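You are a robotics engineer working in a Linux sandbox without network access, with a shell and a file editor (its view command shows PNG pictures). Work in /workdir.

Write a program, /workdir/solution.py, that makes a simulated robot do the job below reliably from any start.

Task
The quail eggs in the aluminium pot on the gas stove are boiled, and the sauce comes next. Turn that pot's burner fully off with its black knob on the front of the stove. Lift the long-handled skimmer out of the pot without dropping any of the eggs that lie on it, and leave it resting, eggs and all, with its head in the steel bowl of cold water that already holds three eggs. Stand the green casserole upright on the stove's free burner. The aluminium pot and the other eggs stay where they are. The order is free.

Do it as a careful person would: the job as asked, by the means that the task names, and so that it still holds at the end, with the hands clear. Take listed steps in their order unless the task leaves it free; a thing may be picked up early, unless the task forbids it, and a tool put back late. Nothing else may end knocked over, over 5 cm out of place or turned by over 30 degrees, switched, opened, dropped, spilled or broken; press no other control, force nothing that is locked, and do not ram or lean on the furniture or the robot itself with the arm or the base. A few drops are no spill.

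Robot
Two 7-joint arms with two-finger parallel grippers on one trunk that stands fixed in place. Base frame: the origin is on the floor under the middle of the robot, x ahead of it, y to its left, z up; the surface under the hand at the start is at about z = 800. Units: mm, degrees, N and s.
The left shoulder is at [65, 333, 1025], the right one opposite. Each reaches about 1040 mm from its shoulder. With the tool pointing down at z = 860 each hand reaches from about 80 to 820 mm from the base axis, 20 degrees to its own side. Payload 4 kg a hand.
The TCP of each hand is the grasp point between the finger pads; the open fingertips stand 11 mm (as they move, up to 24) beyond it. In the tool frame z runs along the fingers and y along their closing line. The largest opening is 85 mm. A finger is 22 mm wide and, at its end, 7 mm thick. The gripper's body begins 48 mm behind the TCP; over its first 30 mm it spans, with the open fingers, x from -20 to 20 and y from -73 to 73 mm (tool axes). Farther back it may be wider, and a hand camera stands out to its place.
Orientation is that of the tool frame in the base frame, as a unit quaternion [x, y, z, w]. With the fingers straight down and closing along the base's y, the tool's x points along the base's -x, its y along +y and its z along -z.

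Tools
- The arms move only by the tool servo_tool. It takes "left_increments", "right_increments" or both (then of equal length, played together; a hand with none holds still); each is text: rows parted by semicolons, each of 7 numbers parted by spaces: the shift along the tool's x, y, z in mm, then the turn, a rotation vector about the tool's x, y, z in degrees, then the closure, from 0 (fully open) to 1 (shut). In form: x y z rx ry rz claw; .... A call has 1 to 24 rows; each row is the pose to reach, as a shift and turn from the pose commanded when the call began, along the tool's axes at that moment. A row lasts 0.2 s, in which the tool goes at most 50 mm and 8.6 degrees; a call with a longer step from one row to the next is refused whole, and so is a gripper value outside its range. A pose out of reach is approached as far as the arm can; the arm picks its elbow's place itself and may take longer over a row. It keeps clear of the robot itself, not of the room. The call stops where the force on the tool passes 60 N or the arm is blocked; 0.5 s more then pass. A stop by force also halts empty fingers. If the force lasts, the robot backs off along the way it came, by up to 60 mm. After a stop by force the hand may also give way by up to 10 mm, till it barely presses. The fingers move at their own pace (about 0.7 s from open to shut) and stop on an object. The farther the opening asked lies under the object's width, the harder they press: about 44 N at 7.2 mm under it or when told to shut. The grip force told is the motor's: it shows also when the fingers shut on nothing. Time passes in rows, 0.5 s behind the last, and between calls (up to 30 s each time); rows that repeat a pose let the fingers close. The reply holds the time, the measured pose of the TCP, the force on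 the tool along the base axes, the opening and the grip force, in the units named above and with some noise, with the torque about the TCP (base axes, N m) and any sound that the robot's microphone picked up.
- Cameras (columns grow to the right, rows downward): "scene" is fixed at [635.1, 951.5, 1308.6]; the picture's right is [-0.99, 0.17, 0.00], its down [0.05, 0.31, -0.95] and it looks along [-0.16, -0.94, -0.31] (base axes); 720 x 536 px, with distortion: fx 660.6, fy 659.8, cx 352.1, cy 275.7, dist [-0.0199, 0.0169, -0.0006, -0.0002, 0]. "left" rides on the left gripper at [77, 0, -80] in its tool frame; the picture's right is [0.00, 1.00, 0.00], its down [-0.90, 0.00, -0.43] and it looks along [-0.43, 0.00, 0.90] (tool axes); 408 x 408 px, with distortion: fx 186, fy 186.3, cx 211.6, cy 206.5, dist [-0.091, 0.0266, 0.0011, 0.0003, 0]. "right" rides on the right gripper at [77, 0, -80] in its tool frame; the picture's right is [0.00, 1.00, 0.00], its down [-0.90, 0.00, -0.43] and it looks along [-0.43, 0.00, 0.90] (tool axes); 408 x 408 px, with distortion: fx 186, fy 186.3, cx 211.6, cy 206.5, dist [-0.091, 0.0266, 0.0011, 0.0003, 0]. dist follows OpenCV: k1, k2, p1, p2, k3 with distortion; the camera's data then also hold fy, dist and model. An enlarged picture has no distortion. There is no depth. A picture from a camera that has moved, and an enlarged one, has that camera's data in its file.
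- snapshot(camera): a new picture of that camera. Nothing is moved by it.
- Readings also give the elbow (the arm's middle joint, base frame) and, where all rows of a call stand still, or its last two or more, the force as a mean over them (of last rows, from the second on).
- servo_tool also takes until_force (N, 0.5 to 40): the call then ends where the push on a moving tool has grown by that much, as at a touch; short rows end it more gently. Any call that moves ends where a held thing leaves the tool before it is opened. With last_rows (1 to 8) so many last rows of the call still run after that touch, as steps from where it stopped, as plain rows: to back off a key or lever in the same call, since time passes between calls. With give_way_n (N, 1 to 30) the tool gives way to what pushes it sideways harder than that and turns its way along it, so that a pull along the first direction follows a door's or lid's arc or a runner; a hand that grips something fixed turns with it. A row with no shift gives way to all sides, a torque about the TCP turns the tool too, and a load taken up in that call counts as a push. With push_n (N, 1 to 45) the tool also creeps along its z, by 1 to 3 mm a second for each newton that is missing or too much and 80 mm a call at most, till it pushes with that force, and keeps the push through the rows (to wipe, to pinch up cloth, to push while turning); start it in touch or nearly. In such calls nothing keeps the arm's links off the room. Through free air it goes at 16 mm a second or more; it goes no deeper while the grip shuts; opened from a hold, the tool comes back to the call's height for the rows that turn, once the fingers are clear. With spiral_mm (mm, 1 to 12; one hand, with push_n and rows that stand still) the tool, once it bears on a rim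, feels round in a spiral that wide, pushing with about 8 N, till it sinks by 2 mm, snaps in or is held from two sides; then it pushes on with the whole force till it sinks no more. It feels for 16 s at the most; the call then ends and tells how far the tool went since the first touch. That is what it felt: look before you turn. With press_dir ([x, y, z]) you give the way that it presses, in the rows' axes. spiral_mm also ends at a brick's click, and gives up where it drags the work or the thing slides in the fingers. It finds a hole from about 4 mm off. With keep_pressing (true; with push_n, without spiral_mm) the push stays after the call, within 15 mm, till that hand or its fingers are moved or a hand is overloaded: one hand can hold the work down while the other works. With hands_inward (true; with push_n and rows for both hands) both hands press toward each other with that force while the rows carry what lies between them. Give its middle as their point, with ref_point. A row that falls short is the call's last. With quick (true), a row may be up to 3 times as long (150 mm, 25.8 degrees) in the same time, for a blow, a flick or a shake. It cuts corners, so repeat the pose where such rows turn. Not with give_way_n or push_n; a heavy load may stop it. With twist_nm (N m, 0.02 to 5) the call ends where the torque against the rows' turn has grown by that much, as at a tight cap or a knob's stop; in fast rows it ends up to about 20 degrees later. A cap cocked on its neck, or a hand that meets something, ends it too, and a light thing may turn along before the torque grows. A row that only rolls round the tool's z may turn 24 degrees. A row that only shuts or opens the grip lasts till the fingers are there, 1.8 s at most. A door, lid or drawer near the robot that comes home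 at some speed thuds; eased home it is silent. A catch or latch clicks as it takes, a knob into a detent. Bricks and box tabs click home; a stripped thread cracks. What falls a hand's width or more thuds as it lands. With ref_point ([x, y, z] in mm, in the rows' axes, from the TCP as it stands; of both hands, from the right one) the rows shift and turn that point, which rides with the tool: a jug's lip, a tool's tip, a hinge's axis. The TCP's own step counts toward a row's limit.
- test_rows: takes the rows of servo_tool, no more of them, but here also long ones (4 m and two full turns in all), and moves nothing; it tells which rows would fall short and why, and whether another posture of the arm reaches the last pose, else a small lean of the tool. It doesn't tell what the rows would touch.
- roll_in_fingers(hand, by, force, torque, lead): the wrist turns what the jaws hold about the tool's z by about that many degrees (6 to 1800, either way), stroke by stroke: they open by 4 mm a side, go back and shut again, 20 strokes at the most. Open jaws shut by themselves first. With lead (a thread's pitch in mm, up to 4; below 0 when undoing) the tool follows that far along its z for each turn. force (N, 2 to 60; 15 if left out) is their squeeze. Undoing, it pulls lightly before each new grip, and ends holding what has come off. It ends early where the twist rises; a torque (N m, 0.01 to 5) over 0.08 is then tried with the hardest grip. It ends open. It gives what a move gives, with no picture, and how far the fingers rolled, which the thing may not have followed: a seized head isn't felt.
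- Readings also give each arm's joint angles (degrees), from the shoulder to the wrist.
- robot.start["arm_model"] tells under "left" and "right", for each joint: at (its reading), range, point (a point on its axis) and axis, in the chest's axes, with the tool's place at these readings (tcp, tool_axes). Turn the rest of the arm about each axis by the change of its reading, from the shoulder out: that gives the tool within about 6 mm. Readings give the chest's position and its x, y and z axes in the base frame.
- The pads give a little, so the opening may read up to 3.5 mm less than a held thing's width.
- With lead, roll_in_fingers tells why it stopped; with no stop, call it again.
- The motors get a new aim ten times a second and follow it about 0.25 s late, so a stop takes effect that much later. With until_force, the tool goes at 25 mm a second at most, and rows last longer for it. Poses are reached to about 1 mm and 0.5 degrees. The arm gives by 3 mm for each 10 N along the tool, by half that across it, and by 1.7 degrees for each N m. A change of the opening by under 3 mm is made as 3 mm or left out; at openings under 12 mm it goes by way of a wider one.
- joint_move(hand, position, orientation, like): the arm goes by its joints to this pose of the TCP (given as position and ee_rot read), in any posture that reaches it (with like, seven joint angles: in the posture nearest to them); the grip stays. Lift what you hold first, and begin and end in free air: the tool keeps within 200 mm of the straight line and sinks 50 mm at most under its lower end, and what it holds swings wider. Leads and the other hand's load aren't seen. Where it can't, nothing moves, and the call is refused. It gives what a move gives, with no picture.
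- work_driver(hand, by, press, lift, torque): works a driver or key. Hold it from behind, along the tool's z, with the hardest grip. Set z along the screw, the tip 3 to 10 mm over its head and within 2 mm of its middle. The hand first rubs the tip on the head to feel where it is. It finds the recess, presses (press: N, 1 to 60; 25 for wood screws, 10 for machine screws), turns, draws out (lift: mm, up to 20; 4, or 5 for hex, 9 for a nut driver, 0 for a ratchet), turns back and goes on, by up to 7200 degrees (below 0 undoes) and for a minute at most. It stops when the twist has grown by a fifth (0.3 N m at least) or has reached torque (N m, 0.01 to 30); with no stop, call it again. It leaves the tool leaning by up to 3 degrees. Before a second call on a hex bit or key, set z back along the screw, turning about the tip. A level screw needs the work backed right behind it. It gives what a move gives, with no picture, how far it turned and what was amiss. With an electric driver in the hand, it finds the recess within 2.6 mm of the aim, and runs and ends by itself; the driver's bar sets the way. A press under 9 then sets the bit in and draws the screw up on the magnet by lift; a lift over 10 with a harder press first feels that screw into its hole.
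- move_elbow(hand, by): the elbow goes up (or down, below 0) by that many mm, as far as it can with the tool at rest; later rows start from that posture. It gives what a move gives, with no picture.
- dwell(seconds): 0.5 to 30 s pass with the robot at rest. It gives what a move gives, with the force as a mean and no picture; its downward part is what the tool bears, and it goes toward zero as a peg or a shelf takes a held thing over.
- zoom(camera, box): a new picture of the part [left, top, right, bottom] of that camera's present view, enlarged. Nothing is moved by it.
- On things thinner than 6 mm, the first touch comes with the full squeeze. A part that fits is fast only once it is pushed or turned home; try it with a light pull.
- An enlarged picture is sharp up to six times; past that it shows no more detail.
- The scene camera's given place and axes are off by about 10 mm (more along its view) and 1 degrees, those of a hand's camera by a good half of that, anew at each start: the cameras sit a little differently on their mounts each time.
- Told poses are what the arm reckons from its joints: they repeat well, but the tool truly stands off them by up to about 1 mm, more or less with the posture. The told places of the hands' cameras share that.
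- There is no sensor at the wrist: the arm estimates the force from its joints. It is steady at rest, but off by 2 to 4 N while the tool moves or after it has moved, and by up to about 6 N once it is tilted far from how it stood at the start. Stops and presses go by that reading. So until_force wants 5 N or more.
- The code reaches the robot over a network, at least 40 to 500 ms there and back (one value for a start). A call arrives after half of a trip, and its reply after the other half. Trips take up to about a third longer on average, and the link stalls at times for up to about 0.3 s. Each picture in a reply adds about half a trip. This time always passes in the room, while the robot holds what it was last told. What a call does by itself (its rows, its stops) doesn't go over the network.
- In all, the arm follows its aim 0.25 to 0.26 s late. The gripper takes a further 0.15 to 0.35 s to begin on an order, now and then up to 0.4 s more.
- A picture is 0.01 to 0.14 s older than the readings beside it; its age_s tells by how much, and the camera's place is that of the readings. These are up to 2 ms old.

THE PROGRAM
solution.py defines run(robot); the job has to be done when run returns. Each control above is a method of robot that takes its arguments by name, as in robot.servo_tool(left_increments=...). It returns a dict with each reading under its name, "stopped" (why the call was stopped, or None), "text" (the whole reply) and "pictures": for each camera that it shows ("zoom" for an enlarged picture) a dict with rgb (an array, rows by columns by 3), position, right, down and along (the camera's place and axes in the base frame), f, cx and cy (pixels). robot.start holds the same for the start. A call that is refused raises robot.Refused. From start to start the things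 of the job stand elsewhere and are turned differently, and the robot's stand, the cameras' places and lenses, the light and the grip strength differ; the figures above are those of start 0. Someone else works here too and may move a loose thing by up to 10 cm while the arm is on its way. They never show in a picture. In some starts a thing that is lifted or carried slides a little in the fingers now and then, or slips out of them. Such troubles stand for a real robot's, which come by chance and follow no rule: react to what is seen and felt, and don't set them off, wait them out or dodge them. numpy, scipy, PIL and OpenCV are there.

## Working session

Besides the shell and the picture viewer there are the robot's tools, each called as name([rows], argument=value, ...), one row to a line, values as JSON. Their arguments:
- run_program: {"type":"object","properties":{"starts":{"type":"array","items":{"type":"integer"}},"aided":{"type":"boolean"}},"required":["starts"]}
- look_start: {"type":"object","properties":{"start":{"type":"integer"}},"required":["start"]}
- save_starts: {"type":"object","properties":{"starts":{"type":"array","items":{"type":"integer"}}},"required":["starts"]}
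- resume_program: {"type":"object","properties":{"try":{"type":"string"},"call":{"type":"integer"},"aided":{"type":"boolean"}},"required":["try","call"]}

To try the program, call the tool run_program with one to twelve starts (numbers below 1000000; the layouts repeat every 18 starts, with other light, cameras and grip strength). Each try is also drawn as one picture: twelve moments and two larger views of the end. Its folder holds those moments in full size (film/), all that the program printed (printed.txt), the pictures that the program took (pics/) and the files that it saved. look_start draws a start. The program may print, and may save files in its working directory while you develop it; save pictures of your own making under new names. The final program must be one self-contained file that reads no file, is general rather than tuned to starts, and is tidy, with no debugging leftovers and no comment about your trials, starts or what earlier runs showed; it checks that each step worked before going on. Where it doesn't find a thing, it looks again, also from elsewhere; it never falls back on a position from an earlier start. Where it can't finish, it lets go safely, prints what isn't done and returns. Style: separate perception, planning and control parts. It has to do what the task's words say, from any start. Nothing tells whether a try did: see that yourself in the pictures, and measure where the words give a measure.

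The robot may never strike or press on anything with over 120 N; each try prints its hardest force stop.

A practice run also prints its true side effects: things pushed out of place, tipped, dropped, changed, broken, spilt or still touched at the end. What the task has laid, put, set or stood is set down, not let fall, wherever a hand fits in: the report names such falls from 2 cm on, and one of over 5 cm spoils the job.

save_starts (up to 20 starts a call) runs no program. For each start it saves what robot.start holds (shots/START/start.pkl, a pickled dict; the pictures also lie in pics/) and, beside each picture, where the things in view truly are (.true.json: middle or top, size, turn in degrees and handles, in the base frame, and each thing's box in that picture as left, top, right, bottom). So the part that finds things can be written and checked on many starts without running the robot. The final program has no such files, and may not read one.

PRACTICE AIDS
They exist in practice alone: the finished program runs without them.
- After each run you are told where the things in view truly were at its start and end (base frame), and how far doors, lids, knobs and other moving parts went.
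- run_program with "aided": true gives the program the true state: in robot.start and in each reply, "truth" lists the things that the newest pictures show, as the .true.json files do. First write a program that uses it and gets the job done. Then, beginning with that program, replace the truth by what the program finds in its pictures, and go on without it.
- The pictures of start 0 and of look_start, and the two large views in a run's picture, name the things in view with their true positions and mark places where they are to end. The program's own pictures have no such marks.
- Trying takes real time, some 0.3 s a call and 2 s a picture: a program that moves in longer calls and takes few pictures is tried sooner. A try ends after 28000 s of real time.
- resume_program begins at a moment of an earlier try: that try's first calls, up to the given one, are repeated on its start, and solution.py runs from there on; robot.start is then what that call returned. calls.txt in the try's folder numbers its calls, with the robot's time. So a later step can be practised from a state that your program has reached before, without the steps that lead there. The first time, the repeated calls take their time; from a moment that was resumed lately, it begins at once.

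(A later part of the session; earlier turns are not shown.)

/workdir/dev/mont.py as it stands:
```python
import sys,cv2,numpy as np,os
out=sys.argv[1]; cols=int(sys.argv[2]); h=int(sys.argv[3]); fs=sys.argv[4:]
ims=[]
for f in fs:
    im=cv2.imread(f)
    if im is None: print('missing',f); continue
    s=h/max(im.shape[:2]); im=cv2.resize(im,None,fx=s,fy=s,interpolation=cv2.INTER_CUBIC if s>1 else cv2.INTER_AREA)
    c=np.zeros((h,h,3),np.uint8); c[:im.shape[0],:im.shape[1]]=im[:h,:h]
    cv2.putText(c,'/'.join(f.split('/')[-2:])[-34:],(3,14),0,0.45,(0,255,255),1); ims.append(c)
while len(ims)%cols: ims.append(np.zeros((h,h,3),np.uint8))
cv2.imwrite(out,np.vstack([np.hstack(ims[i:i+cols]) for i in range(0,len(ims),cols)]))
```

run_program(starts=[0,1,2,3], aided=true)

```text
start 0: the program ran to its end; ended at 137 s after 83 calls; force stops 0; side effects: none; picture: runs/009_start0/film.png
truly, at the start (base frame, mm): left burner knob middle [539.0, 200.0, 851.0], turned to 100.0 degrees (shut 0.0, open 160.0); skimmer middle [735.0, 113.0, 1042.0], turned -121.0 degrees; steel bowl middle [412.0, 269.0, 843.0], turned -97.0 degrees; green casserole middle [352.0, -67.0, 865.0], turned -110.0 degrees; right burner top [765.0, -168.0, 928.0], turned -90.0 degrees; right burner knob middle [539.0, -168.0, 851.0], turned to 0.0 degrees (shut 0.0, open 160.0); lid middle [510.0, -400.0, 931.0], turned -100.0 degrees; single cream carton middle [510.0, -400.0, 866.0], turned -100.0 degrees
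truly, at the end (base frame, mm): left burner knob middle [539.0, 200.0, 851.0], turned to 0.0 degrees (shut 0.0, open 160.0); skimmer middle [410.0, 166.0, 897.0], turned -90.0 degrees; steel bowl middle [412.0, 269.0, 843.0], turned -97.0 degrees; green casserole middle [768.0, -169.0, 993.0], turned 90.0 degrees; right burner knob middle [539.0, -168.0, 851.0], turned to 0.0 degrees (shut 0.0, open 160.0); quail egg middle [411.0, 315.0, 853.0], turned 75.0 degrees; quail egg middle [384.0, 308.0, 855.0], turned 66.0 degrees; quail egg middle [439.0, 307.0, 855.0], turned -7.0 degrees; quail egg middle [405.0, 286.0, 847.0], turned -24.0 degrees; quail egg middle [442.0, 282.0, 850.0], turned 159.0 degrees; quail egg middle [378.0, 277.0, 851.0], turned 86.0 degrees; quail egg middle [401.0, 260.0, 846.0], turned 138.0 degrees; quail egg middle [429.0, 255.0, 849.0], turned -120.0 degrees; lid middle [510.0, -400.0, 931.0], turned -100.0 degrees; single cream carton middle [510.0, -400.0, 866.0], turned -100.0 degrees; gas stove middle [736.0, 10.0, 855.0], turned -90.0 degrees
truly, parts that move: left burner knob turns from 0 (shut) to 160 (open) degrees: 100 at the start, -0 to 100 on the way, 0 at the end; right burner knob turns from 0 (shut) to 160 (open) degrees: 0 at the start, 0 to 0 on the way, 0 at the end
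ne]
right at [ 662.4   -7.1 1124.9] err 0.5 0.8 F [0.3, 2.7, -2.9] M [-0.47, 0.06, -0.05] w 10.7 43.7 J [-11.4, 30.5, -32.5, 92.0, -72.5, 30.1, 14.9]
   # 62 servo_tool 104.8 skimmer [[738.0, 114.0, 1163.0], -121.0, 0, None]
right at [ 662.9   -7.3 1220.6] err 0.7 0.4 F [2.5, 1.3, -3.4] M [-0.24, 0.18, 0.13] w 10.7 43.7 J [-5.8, 23.9, -24.1, 80.2, -57.4, 40.0, -10.1]
left at [ 412.1  459.7 1075.8] err 0.8 0.3 F [-0.7, -0.3, 0.0] M [0.06, -0.19, 0.19] w 85.3 0.0 J [-74.7, 48.1, -49.3, 78.4, -21.7, 100.4, 117.9]
   # 66 snapshot None skimmer [[737.0, 114.0, 1163.0], -121.0, 0, None]
   # 67 servo_tool 115.3 skimmer [[411.0, 157.0, 1163.0], -91.0, 0, None]
   # 68 servo_tool 118.7 skimmer [[410.0, 156.0, 1011.0], -91.0, 0, None]
right at [ 406.1   13.7 1068.4] err 1.0 0.1 F [1.1, 3.2, -1.8] M [-0.74, -0.06, 0.2] w 10.7 44.0 J [-15.4, 21.8, -32.8, 118.0, -75.1, 53.2, 39.8]
   # 72 servo_tool 120.3 skimmer [[410.0, 156.0, 992.0], -91.0, 0, None]
right at [ 406.9   13.7 1049.2] err 0.4 0.3 F [1.3, 3.1, -3.2] M [-0.31, 0.06, 0.17] w 10.7 44.0 J [-15.0, 24.5, -32.7, 119.5, -77.0, 51.6, 44.1]
   # 73 servo_tool 124.7 skimmer [[411.0, 166.0, 923.0], -91.0, 9, None]
right at [407.1  16.2 957.3] err 0.4 0.4 F [0.3, 3.1, -3.0] M [-0.55, -0.11, 0.16] w 10.7 43.8 J [-14.9, 46.0, -31.8, 125.7, -91.6, 51.3, 78.0]
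   # 75 servo_tool 127.9 skimmer [[410.0, 165.0, 909.0], -91.0, 12, None]
right at [407.5  13.8 934.4] err 0.8 0.3 F [0.1, 1.9, -2.1] M [-0.58, -0.18, 0.09] w 10.7 43.8 J [-15.2, 52.7, -30.7, 125.5, -92.3, 53.7, 85.7]
   # 76 servo_tool 128.9 skimmer [[410.0, 165.0, 906.0], -91.0, 12, None]
right at [407.3  14.1 930.6] err 0.7 0.3 F [0.4, 2.8, -2.2] M [-0.46, -0.14, 0.13] w 10.7 43.9 J [-15.2, 53.5, -30.5, 125.4, -92.3, 53.8, 86.0]
   # 77 servo_tool 130.1 skimmer [[411.0, 165.0, 902.0], -92.0, 12, None]
right at [406.4  13.2 927.4] err 0.9 0.4 F [0.1, 2.2, -2.4] M [-0.55, -0.18, 0.05] w 10.7 43.4 J [-15.2, 54.0, -30.3, 126.1, -93.4, 53.8, 87.8]
   # 78 servo_tool 131.3 skimmer [[410.0, 164.0, 897.0], -91.0, 10, None]
right grip 20.4 0.4 [0.9, 2.7, 0.1] [-0.02, -0.07, 0.13]
   # 79 servo_tool 132.5 skimmer [[410.0, 165.0, 897.0], -90.0, 8, None]
right grip 35.3 0.0 [0.7, 2.5, 0.0] [0.02, -0.08, 0.1]
   # 80 servo_tool 133.8 skimmer [[410.0, 166.0, 897.0], -90.0, 7, None]
right grip 50.4 0.0 [0.9, 2.6, -0.7] [0.03, -0.07, 0.1]
right at [403.9 -84.9 948.1] err 0.5 0.0 F [0.0, 1.0, -0.9] M [0.2, 0.1, -0.05] w 50.4 0.1 J [-27.8, 48.5, -24.7, 126.6, -75.4, 61.8, 78.3]

start 1: the program ran to its end; ended at 141 s after 82 calls; force stops 0; side effects: none; picture: runs/009_start1/film.png
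truly, at the start (base frame, mm): left burner knob middle [539.0, 200.0, 851.0], turned to 100.0 degrees (shut 0.0, open 160.0); skimmer middle [735.0, 113.0, 1042.0], turned -121.0 degrees; steel bowl middle [327.0, 101.0, 843.0], turned -144.0 degrees; green casserole middle [370.0, -228.0, 865.0], turned 0.0 degrees; right burner top [765.0, -168.0, 928.0], turned -90.0 degrees; right burner knob middle [539.0, -168.0, 851.0], turned to 0.0 degrees (shut 0.0, open 160.0); lid middle [510.0, -400.0, 931.0], turned -100.0 degrees; single cream carton middle [510.0, -400.0, 866.0], turned -100.0 degrees; quail egg middle [758.0, 222.0, 981.0], turned 59.0 degrees; aluminium pot middle [765.0, 200.0, 984.0], turned -90.0 degrees; quail egg middle [777.0, 247.0, 985.0], turned 59.0 degrees; quail egg middle [772.0, 196.0, 975.0], turned 122.0 degrees; burner cap middle [765.0, -168.0, 908.0], turned -90.0 degrees; pan support middle [772.0, -178.0, 910.0], turned -54.0 degrees; quail egg middle [787.0, 220.0, 975.0], turned -60.0 degrees; quail egg middle [795.0, 177.0, 979.0], turned -162.0 degrees
truly, at the end (base frame, mm): left burner knob middle [539.0, 200.0, 851.0], turned to 0.0 degrees (shut 0.0, open 160.0); skimmer middle [337.0, 12.0, 893.0], turned -77.0 degrees; steel bowl middle [327.0, 101.0, 843.0], turned -144.0 degrees; green casserole middle [769.0, -168.0, 993.0], turned -89.0 degrees; right burner knob middle [539.0, -168.0, 851.0], turned to 0.0 degrees (shut 0.0, open 160.0); quail egg middle [339.0, 157.0, 857.0], turned 1.0 degrees; quail egg middle [310.0, 161.0, 853.0], turned 85.0 degrees; lid middle [510.0, -400.0, 931.0], turned -100.0 degrees; quail egg middle [286.0, 147.0, 851.0], turned 88.0 degrees; single cream carton middle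 [510.0, -400.0, 866.0], turned -100.0 degrees; quail egg middle [348.0, 133.0, 852.0], turned 162.0 degrees; quail egg middle [312.0, 131.0, 846.0], turned -5.0 degrees; quail egg middle [287.0, 115.0, 846.0], turned 92.0 degrees; quail egg middle [342.0, 104.0, 850.0], turned -109.0 degrees; quail egg middle [313.0, 105.0, 843.0], turned 150.0 degrees; top counter unit drawer middle [460.0, 5.0, 684.0], slid to 0.0 (shut 0.0, open 475.0)
truly, parts that move: left burner knob turns from 0 (shut) to 160 (open) degrees: 100 at the start, -0 to 100 on the way, 0 at the end; right burner knob turns from 0 (shut) to 160 (open) degrees: 0 at the start, 0 to 0 on the way, 0 at the end; top counter unit drawer slides from 0 (shut) to 475 (open) mm: 0 at the start, 0 to 0 on the way, 0 at the end
2, -30.6, -143.3, 92.0, -95.9, 62.8, 18.6]
   # 61 servo_tool 107.1 skimmer [[738.0, 115.0, 1165.0], -121.0, 0, None]
right at [ 663.4   -7.  1220.4] err 0.6 0.1 F [1.3, -1.8, 0.0] M [-0.42, 0.29, 0.11] w 10.7 38.2 J [-147.1, -26.2, -139.2, 79.7, -85.0, 65.0, -0.2]
   # 62 snapshot None skimmer [[738.0, 115.0, 1164.0], -121.0, 0, None]
left at [ 327.2  291.7 1076.8] err 0.7 0.6 F [1.9, 1.0, 1.4] M [0.37, 0.29, 0.04] w 85.3 0.1 J [-82.9, 30.0, -57.2, 113.5, -32.5, 82.9, 126.6]
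   # 66 servo_tool 117.8 skimmer [[342.0, -10.0, 1165.0], -83.0, 0, None]
   # 67 servo_tool 121.2 skimmer [[342.0, -10.0, 1013.0], -83.0, 0, None]
right at [ 358.3 -151.9 1068.6] err 0.5 0.1 F [0.4, -1.2, -2.2] M [-0.3, -0.23, 0.27] w 10.7 37.3 J [-166.7, -23.8, -135.0, 117.5, -58.4, 105.0, 62.0]
   # 71 servo_tool 123.5 skimmer [[341.0, -10.0, 992.0], -83.0, 0, None]
right at [ 358.8 -151.8 1048.9] err 0.4 0.4 F [0.9, -1.6, -1.5] M [-0.32, -0.1, 0.35] w 10.7 37.9 J [-167.0, -26.7, -135.0, 118.5, -58.5, 104.4, 65.7]
   # 72 servo_tool 128.0 skimmer [[342.0, -1.0, 924.0], -83.0, 9, None]
right at [ 358.7 -150.5  957.5] err 0.5 0.3 F [2.3, -1.6, -1.9] M [-0.31, -0.15, 0.66] w 10.7 38.1 J [-175.4, -47.3, -140.8, 123.7, -62.7, 106.9, 89.4]
   # 73 zoom None skimmer [[342.0, -2.0, 924.0], -83.0, 9, None]
   # 74 servo_tool 131.6 skimmer [[340.0, -2.0, 908.0], -83.0, 12, None]
right at [ 358.1 -152.2  934.5] err 0.6 0.3 F [0.3, -1.1, -1.7] M [-0.34, -0.17, 0.28] w 10.7 37.8 J [-175.6, -54.4, -140.1, 122.9, -63.5, 110.3, 95.8]
   # 75 servo_tool 132.7 skimmer [[342.0, -2.0, 904.0], -83.0, 12, None]
right at [ 358.8 -152.7  931.3] err 0.7 0.3 F [1.8, -0.7, -3.0] M [-0.16, -0.06, 0.48] w 10.7 37.6 J [-175.7, -54.8, -140.0, 123.1, -63.8, 110.1, 96.1]
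   # 76 servo_tool 134.1 skimmer [[341.0, -2.0, 901.0], -83.0, 12, None]
right at [ 358.  -152.6  926.2] err 0.8 0.3 F [1.9, -1.3, -1.6] M [-0.37, -0.1, 0.54] w 10.7 37.8 J [-175.5, -56.3, -139.6, 123.0, -64.1, 110.9, 97.3]
   # 77 servo_tool 135.5 skimmer [[342.0, 0.0, 897.0], -83.0, 10, None]
right grip 20.3 0.2 [0.9, -2.2, 1.5] [0.21, -0.1, 0.31]
   # 78 servo_tool 136.8 skimmer [[341.0, 0.0, 897.0], -83.0, 8, None]
right grip 35.7 0.1 [0.6, -2.3, 1.7] [0.19, -0.1, 0.3]
   # 79 servo_tool 138.2 skimmer [[337.0, 12.0, 893.0], -77.0, 12, None]
right grip 50.5 0.0 [0.8, -2.4, 1.0] [0.22, -0.09, 0.29]
right at [ 362.3 -183.   933.3] err 68.2 0.0 F [1.7, -0.7, 0.1] M [0.31, 0.21, 0.36] w 50.5 0.0 J [-175.4, -58.6, -132.5, 120.2, -60.9, 117.5, 99.6]

start 2: the program ran to its end; ended at 132 s after 82 calls; force stops 0; side effects: none; picture: runs/009_start2/film.png
truly, at the start (base frame, mm): left burner knob middle [589.0, 150.0, 851.0], turned to 100.0 degrees (shut 0.0, open 160.0); skimmer middle [785.0, 63.0, 1042.0], turned -121.0 degrees; steel bowl middle [403.0, 271.0, 843.0], turned -93.0 degrees; green casserole middle [382.0, -185.0, 865.0], turned -3.0 degrees; right burner top [815.0, -218.0, 928.0], turned -90.0 degrees; right burner knob middle [589.0, -218.0, 851.0], turned to 0.0 degrees (shut 0.0, open 160.0); quail egg middle [808.0, 172.0, 981.0], turned 59.0 degrees; aluminium pot middle [815.0, 150.0, 984.0], turned -90.0 degrees; quail egg middle [827.0, 198.0, 985.0], turned 59.0 degrees; quail egg middle [822.0, 146.0, 975.0], turned 122.0 degrees; quail egg middle [837.0, 171.0, 975.0], turned -60.0 degrees
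truly, at the end (base frame, mm): left burner knob middle [589.0, 150.0, 851.0], turned to 0.0 degrees (shut 0.0, open 160.0); skimmer middle [401.0, 169.0, 897.0], turned -90.0 degrees; steel bowl middle [403.0, 271.0, 843.0], turned -93.0 degrees; green casserole middle [817.0, -219.0, 993.0], turned -90.0 degrees; right burner knob middle [589.0, -218.0, 851.0], turned to 0.0 degrees (shut 0.0, open 160.0); quail egg middle [400.0, 322.0, 855.0], turned 71.0 degrees; quail egg middle [428.0, 314.0, 857.0], turned -10.0 degrees; quail egg middle [374.0, 313.0, 858.0], turned 77.0 degrees; quail egg middle [394.0, 293.0, 848.0], turned -18.0 degrees; quail egg middle [435.0, 289.0, 853.0], turned 142.0 degrees; quail egg middle [367.0, 283.0, 852.0], turned 89.0 degrees; quail egg middle [420.0, 264.0, 848.0], turned -128.0 degrees; quail egg middle [391.0, 268.0, 844.0], turned 151.0 degrees; gas stove middle [786.0, -40.0, 855.0], turned -90.0 degrees; lid middle [560.0, -450.0, 931.0], turned -100.0 degrees; single cream carton middle [560.0, -450.0, 866.0], turned -100.0 degrees
truly, parts that move: left burner knob turns from 0 (shut) to 160 (open) degrees: 100 at the start, -0 to 100 on the way, 0 at the end; right burner knob turns from 0 (shut) to 160 (open) degrees: 0 at the start, 0 to 0 on the way, 0 at the end
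.9 F [-2.7, -0.2, -7.9] M [-0.04, -0.49, -0.19] w 11.2 32.8 J [-11.6, 34.3, -24.5, 82.9, -67.3, 39.8, 10.5]
   # 61 servo_tool 100.1 skimmer [[786.0, 65.0, 1164.0], -121.0, 0, None]
right at [ 713.3  -57.5 1219.8] err 0.7 0.2 F [-2.2, -0.4, -6.0] M [-0.24, -0.54, -0.23] w 11.2 32.9 J [-7.5, 29.5, -18.7, 70.9, -56.8, 48.6, -9.3]
   # 64 servo_tool 104.1 skimmer [[786.0, 65.0, 1163.0], -121.0, 0, None]
left at [ 403.1  461.  1076.3] err 0.2 0.1 F [-0.5, 0.5, -0.8] M [-0.64, 0.02, 0.06] w 84.8 0.2 J [-75.8, 47.8, -49.8, 79.0, -21.0, 100.8, 118.3]
   # 66 servo_tool 110.3 skimmer [[400.0, 160.0, 1164.0], -90.0, 0, None]
   # 67 servo_tool 114.2 skimmer [[403.0, 158.0, 1013.0], -90.0, 0, None]
right at [ 403.4   15.2 1069.9] err 2.1 0.1 F [-2.5, -1.0, -5.4] M [-0.18, -0.41, -0.37] w 10.8 33.3 J [-13.4, 21.3, -30.2, 117.7, -75.1, 55.0, 39.7]
   # 71 servo_tool 115.6 skimmer [[401.0, 158.0, 992.0], -90.0, 0, None]
right at [ 401.5   15.8 1049. ] err 0.3 0.1 F [-4.6, -1.9, -4.2] M [-0.26, -0.54, -0.65] w 10.8 33.0 J [-12.8, 23.9, -30.2, 119.6, -77.1, 53.1, 44.4]
   # 72 servo_tool 119.9 skimmer [[402.0, 167.0, 923.0], -90.0, 9, None]
right at [401.9  17.3 957. ] err 0.6 0.2 F [-3.5, -0.9, -3.7] M [-0.62, -0.39, -0.53] w 10.8 32.7 J [-12.9, 45.3, -29.1, 126.0, -91.5, 53.7, 78.4]
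   # 74 servo_tool 123.0 skimmer [[401.0, 167.0, 910.0], -90.0, 12, None]
right at [401.7  15.7 935.4] err 0.7 0.2 F [-3.8, -0.2, -1.5] M [-0.87, -0.44, -0.42] w 10.8 33.5 J [-13.3, 51.7, -28.1, 125.7, -92.0, 55.9, 85.1]
   # 75 servo_tool 124.2 skimmer [[401.0, 167.0, 905.0], -90.0, 12, None]
right at [402.2  15.9 930.4] err 0.7 0.2 F [-2.7, -0.1, -3.4] M [-0.64, -0.52, -0.33] w 11.2 33.0 J [-13.1, 52.5, -27.9, 125.6, -92.2, 55.9, 85.8]
   # 76 servo_tool 125.1 skimmer [[402.0, 167.0, 901.0], -91.0, 12, None]
right at [401.6  15.8 926.6] err 0.3 0.4 F [-2.6, -0.7, -4.9] M [-0.46, -0.49, -0.37] w 11.2 32.7 J [-13.0, 53.3, -27.8, 126.1, -93.2, 56.0, 87.3]
   # 77 servo_tool 127.0 skimmer [[401.0, 167.0, 897.0], -90.0, 10, None]
right grip 20.4 0.4 [-0.4, -1.2, -1.1] [0.07, -0.33, -0.03]
   # 78 servo_tool 128.2 skimmer [[401.0, 168.0, 897.0], -90.0, 8, None]
right grip 35.6 0.2 [-0.4, -0.7, -1.2] [0.06, -0.33, -0.03]
   # 79 servo_tool 129.4 skimmer [[401.0, 169.0, 897.0], -90.0, 7, None]
right grip 50.4 0.1 [-0.4, -1.0, -1.8] [0.08, -0.33, -0.02]
right at [400.2 -83.  946.4] err 1.4 0.1 F [-4.6, -0.2, -1.3] M [-0.06, -0.39, -0.72] w 50.4 0.1 J [-25.6, 48.0, -22.0, 126.5, -75.4, 63.8, 78.5]

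start 3: the program crashed; ended at 64 s after 43 calls; force stops 0; side effects: casserole is still touched; picture: runs/009_start3/film.png
truly, at the start (base frame, mm): left burner knob middle [539.0, 250.0, 851.0], turned to 100.0 degrees (shut 0.0, open 160.0); skimmer middle [735.0, 163.0, 1042.0], turned -121.0 degrees; steel bowl middle [374.0, 371.0, 843.0], turned 180.0 degrees; green casserole middle [339.0, -126.0, 865.0], turned -83.0 degrees; right burner top [765.0, -118.0, 928.0], turned -90.0 degrees; right burner knob middle [539.0, -118.0, 851.0], turned to 0.0 degrees (shut 0.0, open 160.0); lid middle [510.0, -350.0, 931.0], turned -100.0 degrees; single cream carton middle [510.0, -350.0, 866.0], turned -100.0 degrees; quail egg middle [758.0, 272.0, 981.0], turned 59.0 degrees; aluminium pot middle [765.0, 250.0, 984.0], turned -90.0 degrees
truly, at the end (base frame, mm): left burner knob middle [539.0, 250.0, 851.0], turned to 0.0 degrees (shut 0.0, open 160.0); skimmer middle [735.0, 163.0, 1042.0], turned -121.0 degrees; steel bowl middle [374.0, 371.0, 843.0], turned 180.0 degrees; green casserole middle [378.0, -56.0, 1002.0], turned -84.0 degrees; right burner top [765.0, -118.0, 928.0], turned -90.0 degrees; right burner knob middle [539.0, -118.0, 851.0], turned to 0.0 degrees (shut 0.0, open 160.0); burner cap middle [765.0, -118.0, 908.0], turned -90.0 degrees; pan support middle [772.0, -128.0, 910.0], turned -54.0 degrees; gas stove middle [736.0, 60.0, 855.0], turned -90.0 degrees; single cream carton middle [510.0, -350.0, 866.0], turned -100.0 degrees; top counter unit drawer middle [460.0, 55.0, 684.0], slid to 0.0 (shut 0.0, open 475.0); aluminium pot middle [765.0, 250.0, 984.0], turned -90.0 degrees; quail egg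 middle [795.0, 227.0, 979.0], turned -162.0 degrees; burner cap middle [765.0, 250.0, 908.0], turned -90.0 degrees; pan support middle [765.0, 237.0, 910.0], turned -90.0 degrees; quail egg middle [821.0, 242.0, 979.0], turned 115.0 degrees
truly, parts that move: left burner knob turns from 0 (shut) to 160 (open) degrees: 100 at the start, 0 to 100 on the way, 0 at the end; right burner knob turns from 0 (shut) to 160 (open) degrees: 0 at the start, 0 to 0 on the way, 0 at the end; top counter unit drawer slides from 0 (shut) to 475 (open) mm: 0 at the start, 0 to 0 on the way, 0 at the end; second counter unit drawer slides from 0 (shut) to 475 (open) mm: 0 at the start, 0 to 0 on the way, 0 at the end
 85.2 0.1 J [15.0, 48.7, -18.6, 34.4, -0.5, 117.3, 65.1]
   # 32 servo_tool 51.1 green casserole [[367.0, -70.0, 865.0], -83.0, 0, None]
right at [ 474.1 -109.6  959.4] err 0.8 0.4 F [-0.9, 0.7, 1.8] M [0.06, -0.2, 0.01] w 50.3 0.1 J [15.3, 46.2, -18.1, 60.6, 3.1, 99.0, 66.0]
   # 33 snapshot None green casserole [[376.0, -55.0, 865.0], -83.0, 0, None]
   # 34 servo_tool 52.7 green casserole [[376.0, -54.0, 865.0], -83.0, 0, None]
right at [512.3 -37.9 959. ] err 0.8 0.2 F [-0.9, -0.5, 0.4] M [-0.01, -0.13, -0.23] w 50.3 0.0 J [22.9, 57.4, -17.4, 37.2, 2.9, 110.1, 62.0]
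right at [480.9 -42.  896.5] err 0.6 0.4 F [-1.0, 0.0, 0.7] M [0.09, -0.17, 0.01] w 50.3 0.1 J [21.2, 54.5, -18.2, 55.6, 2.6, 94.6, 61.8]
   # 38 servo_tool 56.7 green casserole [[376.0, -54.0, 866.0], -83.0, 0, None]
right grip 7.7 31.7 [0.6, 0.7, 1.4] [0.16, -0.83, -0.02]
   # 39 servo_tool 60.3 green casserole [[379.0, -55.0, 905.0], -83.0, 6, None]
right at [482.5 -41.6 946.7] err 1.5 1.5 F [-0.3, 0.1, -7.7] M [0.09, -1.06, -0.16] w 10.9 31.5 J [21.7, 53.7, -18.5, 48.3, 1.8, 104.0, 61.1]
   # 40 servo_tool 62.7 green casserole [[378.0, -54.0, 1000.0], -83.0, 8, None]
right at [ 480.3  -42.2 1045.6] err 25.4 1.0 F [-1.1, -1.6, -8.2] M [0.37, -0.93, -0.33] w 10.9 31.9 J [22.7, 49.7, -19.6, 37.3, 1.6, 116.4, 58.7]
   # 42 servo_tool 63.9 green casserole [[378.0, -56.0, 1002.0], -84.0, 8, None]
Traceback (most recent call last):
  File "solution.py", line 76, in run
    try: job(robot)
         ~~~^^^^^^^
  File "solution.py", line 116, in job
    c.play(h,[grasp(a+(e-a)*t,phi+(-180-phi)*t) for t in np.linspace(0,1,int(abs(-180-phi)/5)+2)[1:]])
    ~~~~~~^^^^^^^^^^^^^^^^^^^^^^^^^^^^^^^^^^^^^^^^^^^^^^^^^^^^^^^^^^^^^^^^^^^^^^^^^^^^^^^^^^^^^^^^^^^^
  File "solution.py", line 30, in play
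    s.last=s.r.servo_tool(**{h+'_increments':s.rows(h,poses[i:i+24])},**kw)
           ~~~~~~~~~~~~~~^^^^^^^^^^^^^^^^^^^^^^^^^^^^^^^^^^^^^^^^^^^^^^^^^^
  File "solution.py", line 63, in f
    r=getattr(s.r,name)(**kw); s.n+=1; s.see(r,name); return r
Refused: row 1 steps farther than a row can; nothing moved
```

```bash
cd /workdir && for s in 0 1 2 3; do echo == $s; grep -n "casserole\|bowl\|STOP\|TEXT" runs/009_start$s/printed.txt | cut -c1-200; done; grep -v '#' runs/009_start0/printed.txt | cut -c1-220 | head -60
```

```text
== 0
24:   # 36 servo_tool 52.8 green casserole [[350.0, -66.0, 871.0], -110.0, 5, None]
26:   # 37 servo_tool 56.0 green casserole [[351.0, -67.0, 930.0], -110.0, 8, None]
28:   # 38 servo_tool 58.6 green casserole [[350.0, -66.0, 1051.0], -110.0, 6, None]
30:   # 40 servo_tool 64.7 green casserole [[504.0, -204.0, 1048.0], 134.0, 5, None]
31:   # 41 servo_tool 67.2 green casserole [[561.0, -259.0, 1052.0], 90.0, 7, None]
32:   # 42 servo_tool 70.6 green casserole [[748.0, -233.0, 1054.0], 89.0, 6, None]
34:   # 43 servo_tool 72.0 green casserole [[767.0, -169.0, 1044.0], 90.0, 6, None]
36:   # 44 snapshot None green casserole [[767.0, -169.0, 1043.0], 90.0, 6, None]
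37:   # 45 servo_tool 76.0 green casserole [[767.0, -169.0, 1001.0], 90.0, 6, None]
39:   # 46 servo_tool 79.0 green casserole [[768.0, -169.0, 993.0], 90.0, 0, None]
== 1
24:   # 36 servo_tool 56.7 green casserole [[370.0, -229.0, 866.0], 0.0, 1, None]
26:   # 37 servo_tool 59.3 green casserole [[371.0, -227.0, 924.0], 0.0, 4, None]
28:   # 38 servo_tool 61.9 green casserole [[370.0, -228.0, 1053.0], 0.0, 7, None]
30:   # 40 servo_tool 67.2 green casserole [[562.0, -254.0, 1053.0], -89.0, 6, None]
31:   # 41 servo_tool 70.8 green casserole [[748.0, -230.0, 1057.0], -90.0, 7, None]
33:   # 42 servo_tool 72.3 green casserole [[767.0, -167.0, 1046.0], -90.0, 6, None]
35:   # 44 servo_tool 76.7 green casserole [[767.0, -168.0, 1001.0], -90.0, 6, None]
37:   # 45 servo_tool 79.0 green casserole [[769.0, -168.0, 993.0], -89.0, 0, None]
== 2
24:   # 36 servo_tool 54.3 green casserole [[382.0, -186.0, 866.0], -3.0, 1, None]
26:   # 37 servo_tool 56.8 green casserole [[383.0, -187.0, 906.0], -3.0, 5, None]
28:   # 38 servo_tool 60.0 green casserole [[382.0, -187.0, 1028.0], -3.0, 7, None]
30:   # 40 servo_tool 64.4 green casserole [[607.0, -305.0, 1025.0], -89.0, 8, None]
31:   # 41 servo_tool 67.7 green casserole [[793.0, -282.0, 1034.0], -90.0, 7, None]
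33:   # 42 servo_tool 69.2 green casserole [[813.0, -219.0, 1020.0], -90.0, 7, None]
35:   # 44 servo_tool 73.1 green casserole [[817.0, -219.0, 994.0], -90.0, 0, None]
36:STOP stopped in row 16 (right hand): the force on the tool changed by as much as was asked; the commanded pose now lies on the row's line, as far along as the tool got
38:   # 45 servo_tool 75.2 green casserole [[817.0, -219.0, 993.0], -90.0, 0, None]
== 3
21:   # 32 servo_tool 51.1 green casserole [[367.0, -70.0, 865.0], -83.0, 0, None]
23:   # 33 snapshot None green casserole [[376.0, -55.0, 865.0], -83.0, 0, None]
24:   # 34 servo_tool 52.7 green casserole [[376.0, -54.0, 865.0], -83.0, 0, None]
27:   # 38 servo_tool 56.7 green casserole [[376.0, -54.0, 866.0], -83.0, 0, None]
29:   # 39 servo_tool 60.3 green casserole [[379.0, -55.0, 905.0], -83.0, 6, None]
31:   # 40 servo_tool 62.7 green casserole [[378.0, -54.0, 1000.0], -83.0, 8, None]
33:   # 42 servo_tool 63.9 green casserole [[378.0, -56.0, 1002.0], -84.0, 8, None]
left at [ 329.8  430.4 1149.9] err 0.5 0.2 F [0.4, -0.2, 0.0] M [-0.14, -0.13, -0.1] w 85.3 0.1 J [44.2, -9.3, 54.7, 92.1, 7.6, 93.4, 170.4]
right at [ 566.  -168.1 1133.8] err 0.2 0.2 F [0.8, 0.8, -0.9] M [-0.01, -0.15, 0.08] w 85.3 0.1 J [23.9, 15.2, 2.5, 76.5, 7.4, 68.6, 157.0]
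right at [ 652.2 -234.2 1162.7] err 0.3 0.3 F [0.2, 0.9, 0.8] M [-0.17, -0.02, 0.08] w 85.3 0.1 J [6.3, 28.9, 14.6, 52.2, -27.8, 86.2, 97.0]
right at [ 697.1 -180.8 1090.4] err 0.7 0.1 F [-0.9, 0.6, -0.9] M [0.02, -0.32, 0.17] w 85.3 0.1 J [42.0, 27.0, 42.2, 79.5, -22.6, 45.2, 1.2]
right at [ 641.     5.  1262.4] err 1.2 0.2 F [-0.9, 1.1, -1.3] M [0.04, -0.35, 0.21] w 85.3 0.0 J [53.5, 29.7, 44.1, 43.5, -18.0, 75.1, -26.1]
right at [ 477.9   37.3 1113.4] err 1.4 0.3 F [-0.8, 1.8, -1.8] M [0.18, -0.37, 0.04] w 85.3 0.1 J [20.9, 8.1, -3.2, 114.6, -82.2, 32.3, 103.6]
right at [ 450.6  -55.3 1063.3] err 0.3 0.2 F [0.5, 3.7, -2.2] M [0.34, -0.22, 0.05] w 85.3 0.1 J [1.1, 19.9, 4.0, 128.7, -93.3, 70.0, 147.1]
left at [ 526.1  205.  1051.4] err 1.1 0.2 F [-0.3, -0.4, -1.6] M [0.08, 0.01, -0.26] w 36.3 0.0 J [32.7, 25.1, 28.8, 75.5, -12.0, 82.3, 175.3]
left at [525.3 206.8 920.8] err 1.1 0.3 F [-1.6, 1.4, -1.9] M [-0.19, -0.21, 0.02] w 36.3 0.1 J [27.3, 30.5, 19.7, 91.0, -11.5, 60.5, 175.5]
left at [526.6 205.9 857.2] err 0.6 0.4 F [0.1, 0.0, 0.0] M [-0.1, -0.12, -0.01] w 36.3 0.0 J [12.1, 35.3, -4.2, 94.8, 3.3, 50.1, 162.6]
left at [526.1 200.6 857.4] err 0.7 0.3 F [0.3, 0.0, 0.3] M [0.01, 0.2, -0.07] w 22.5 0.0 J [12.7, 35.4, -4.2, 94.6, 3.4, 50.2, 161.9]
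left grip 10.7 26.1 [-0.8, -2.5, 0.1] [0.09, -0.09, -0.24]
left at [526.1 198.7 857.4] err 1.0 1.9 F [0.0, -3.7, -0.2] M [-1.08, -0.1, -0.19] w 12.0 29.4 J [14.8, 35.6, -3.1, 94.1, 5.0, 50.9, 159.5]
left grip 29.6 0.1 [0.0, -0.9, -0.7] [-0.02, 0.09, -0.05]
left at [ 525.4  200.8 1001.1] err 1.0 0.1 F [-0.1, -0.9, -2.0] M [0.08, -0.06, -0.16] w 29.6 0.1 J [11.4, 26.0, -6.1, 81.4, 2.8, 72.8, 162.3]
left at [ 351.4  480.1 1150.1] err 1.4 0.3 F [-0.4, -0.1, -0.3] M [0.05, -0.22, -0.07] w 85.3 0.0 J [-92.7, 11.1, -78.3, 84.1, 10.7, 93.4, 175.6]
right at [ 529.8 -131.4 1066.4] err 0.5 0.1 F [-0.4, 0.7, 0.2] M [-0.05, -0.03, 0.05] w 85.3 0.0 J [18.5, 46.0, 13.3, 39.3, -23.9, 117.5, 55.8]
right at [ 480.9 -113.6  959.5] err 0.8 0.1 F [-1.3, 1.3, 0.3] M [-0.09, -0.18, 0.19] w 50.4 0.0 J [23.1, 41.2, 11.9, 68.5, -21.5, 93.5, 60.4]
right at [ 451.7 -102.6  896.4] err 0.8 0.2 F [-0.6, 1.8, 1.6] M [-0.16, -0.1, 0.14] w 50.0 0.1 J [25.0, 41.9, 10.5, 79.8, -22.1, 81.5, 61.9]
right grip 5.7 42.7 [-1.7, 2.0, -0.7] [-0.42, -1.17, 0.22]
right at [ 453.1 -103.9  947.7] err 2.4 1.5 F [0.8, 0.5, -7.9] M [-0.34, -0.71, 0.2] w 5.7 42.8 J [24.6, 39.6, 11.3, 74.6, -22.3, 90.0, 60.2]
right at [ 451.5 -103.2 1071.2] err 0.2 0.1 F [-0.1, 1.0, -7.2] M [-0.58, -0.97, -0.18] w 5.7 42.6 J [26.0, 34.3, 13.9, 60.4, -22.6, 107.7, 54.4]
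right at [ 640.1 -230.3 1075. ] err 2.7 0.8 F [-2.4, 0.5, -9.1] M [-0.11, 0.37, 0.06] w 5.7 43.0 J [14.0, 20.7, 1.5, 81.2, 7.3, 53.1, -106.4]
right at [ 659.2 -168.  1064.6] err 0.6 0.4 F [0.3, 0.0, -7.6] M [-0.07, 0.67, 0.1] w 5.7 43.1 J [20.5, 25.7, 1.9, 75.5, 9.4, 54.5, -112.6]
right at [ 659.  -167.3 1020.9] err 2.0 0.4 F [-1.5, 0.0, -5.2] M [0.1, 0.42, 0.09] w 5.7 42.8 J [20.8, 27.0, 2.4, 81.7, 9.8, 46.5, -113.9]
right grip 50.4 0.1 [-1.6, 0.2, -0.1] [0.25, -0.18, 0.12]
right at [ 605.7 -167.2 1125.9] err 1.6 0.2 F [0.2, 0.3, -0.2] M [0.13, -0.14, 0.08] w 50.4 0.1 J [23.2, 17.3, 2.5, 77.0, 9.4, 61.1, -113.7]
right at [ 576.4 -207.9 1185.4] err 1.1 0.3 F [-2.2, -0.5, -0.4] M [0.02, -0.42, 0.09] w 50.4 0.1 J [19.7, 11.6, 3.1, 73.6, 6.8, 69.7, -107.7]
right at [ 640.4    5.3 1261.9] err 0.9 0.3 F [-1.2, 0.6, -0.9] M [-0.05, -0.29, 0.07] w 85.3 0.0 J [30.1, 28.2, -12.1, 41.6, 20.1, 75.7, -41.8]
right at [ 673.   -68.1 1242.4] err 0.5 0.2 F [-0.6, 1.0, -1.3] M [0.15, -0.22, 0.03] w 85.3 0.1 J [0.5, 26.4, -23.9, 53.4, -9.8, 64.1, -26.0]
right at [ 611.3  -93.3 1149.4] err 0.4 0.5 F [1.5, 1.8, -1.2] M [0.15, -0.31, 0.18] w 45.1 0.1 J [-37.3, 26.5, -52.3, 99.5, -60.5, 33.7, 9.4]
[-24.3, 21.1, -31.8, 99.8, -71.2, 42.7, 15.6]
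right at [ 662.6   -7.1 1104.9] err 0.3 0.3 F [0.8, 3.9, -2.5] M [0.12, -0.47, 0.04] w 45.1 0.0 J [-11.3, 32.2, -32.7, 92.8, -73.1, 29.3, 17.1]
right grip 20.4 0.1 [1.1, 3.5, -2.4] [0.12, -0.42, 0.1]
right grip 11.1 44.3 [-0.3, 3.6, -1.1] [-0.45, -0.02, -0.06]
right at [ 662.4   -7.1 1124.9] err 0.5 0.8 F [0.3, 2.7, -2.9] M [-0.47, 0.06, -0.05] w 10.7 43.7 J [-11.4, 30.5, -32.5, 92.0, -72.5, 30.1, 14.9]
right at [ 662.9   -7.3 1220.6] err 0.7 0.4 F [2.5, 1.3, -3.4] M [-0.24, 0.18, 0.13] w 10.7 43.7 J [-5.8, 23.9, -24.1, 80.2, -57.4, 40.0, -10.1]
left at [ 412.1  459.7 1075.8] err 0.8 0.3 F [-0.7, -0.3, 0.0] M [0.06, -0.19, 0.19] w 85.3 0.0 J [-74.7, 48.1, -49.3, 78.4, -21.7, 100.4, 117.9]
right at [ 406.1   13.7 1068.4] err 1.0 0.1 F [1.1, 3.2, -1.8] M [-0.74, -0.06, 0.2] w 10.7 44.0 J [-15.4, 21.8, -32.8, 118.0, -75.1, 53.2, 39.8]
right at [ 406.9   13.7 1049.2] err 0.4 0.3 F [1.3, 3.1, -3.2] M [-0.31, 0.06, 0.17] w 10.7 44.0 J [-15.0, 24.5, -32.7, 119.5, -77.0, 51.6, 44.1]
right at [407.1  16.2 957.3] err 0.4 0.4 F [0.3, 3.1, -3.0] M [-0.55, -0.11, 0.16] w 10.7 43.8 J [-14.9, 46.0, -31.8, 125.7, -91.6, 51.3, 78.0]
right at [407.5  13.8 934.4] err 0.8 0.3 F [0.1, 1.9, -2.1] M [-0.58, -0.18, 0.09] w 10.7 43.8 J [-15.2, 52.7, -30.7, 125.5, -92.3, 53.7, 85.7]
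right at [407.3  14.1 930.6] err 0.7 0.3 F [0.4, 2.8, -2.2] M [-0.46, -0.14, 0.13] w 10.7 43.9 J [-15.2, 53.5, -30.5, 125.4, -92.3, 53.8, 86.0]
right at [406.4  13.2 927.4] err 0.9 0.4 F [0.1, 2.2, -2.4] M [-0.55, -0.18, 0.05] w 10.7 43.4 J [-15.2, 54.0, -30.3, 126.1, -93.4, 53.8, 87.8]
right grip 20.4 0.4 [0.9, 2.7, 0.1] [-0.02, -0.07, 0.13]
right grip 35.3 0.0 [0.7, 2.5, 0.0] [0.02, -0.08, 0.1]
right grip 50.4 0.0 [0.9, 2.6, -0.7] [0.03, -0.07, 0.1]
right at [403.9 -84.9 948.1] err 0.5 0.0 F [0.0, 1.0, -0.9] M [0.2, 0.1, -0.05] w 50.4 0.1 J [-27.8, 48.5, -24.7, 126.6, -75.4, 61.8, 78.3]
```

View /workdir/runs/009_start1/film.png

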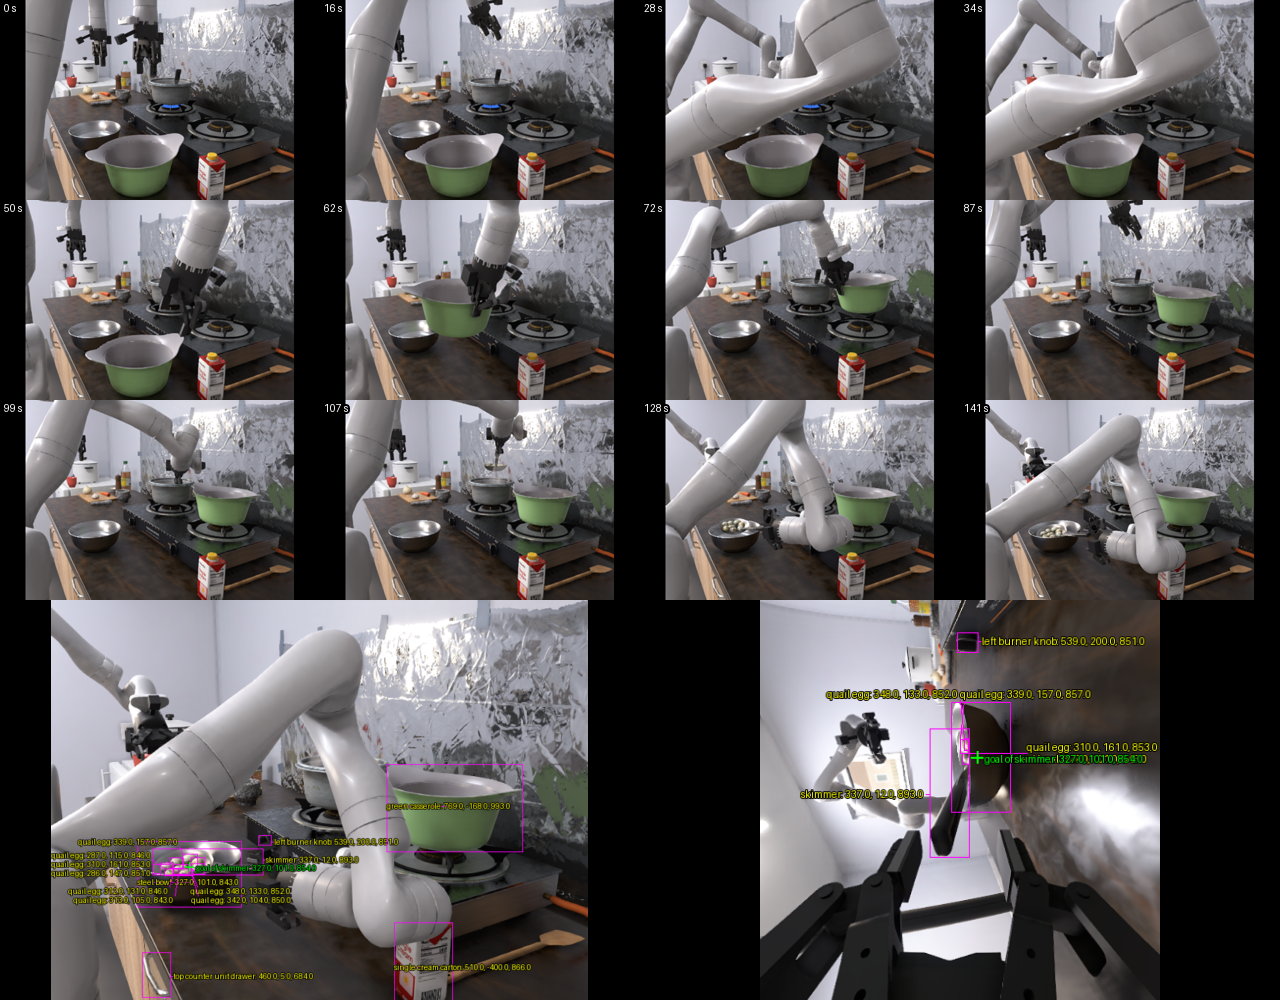

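```bash
cd /workdir && d=runs/009_start0 && python3 dev/mont.py dev/m.jpg 5 380 $d/{v1,v2,v3,v4,v4z,v5,v5z,v6,v6z,v7,v8z,l1,c0,c1,c2,c3,c4,c5,s0z,s1z}.png && python3 dev/mont.py dev/m2.jpg 5 380 $d/{s2z,s3,s4,s4z,l2,s5,s5z,l5z,lend,s6}.png
```

```text
(no output)
```

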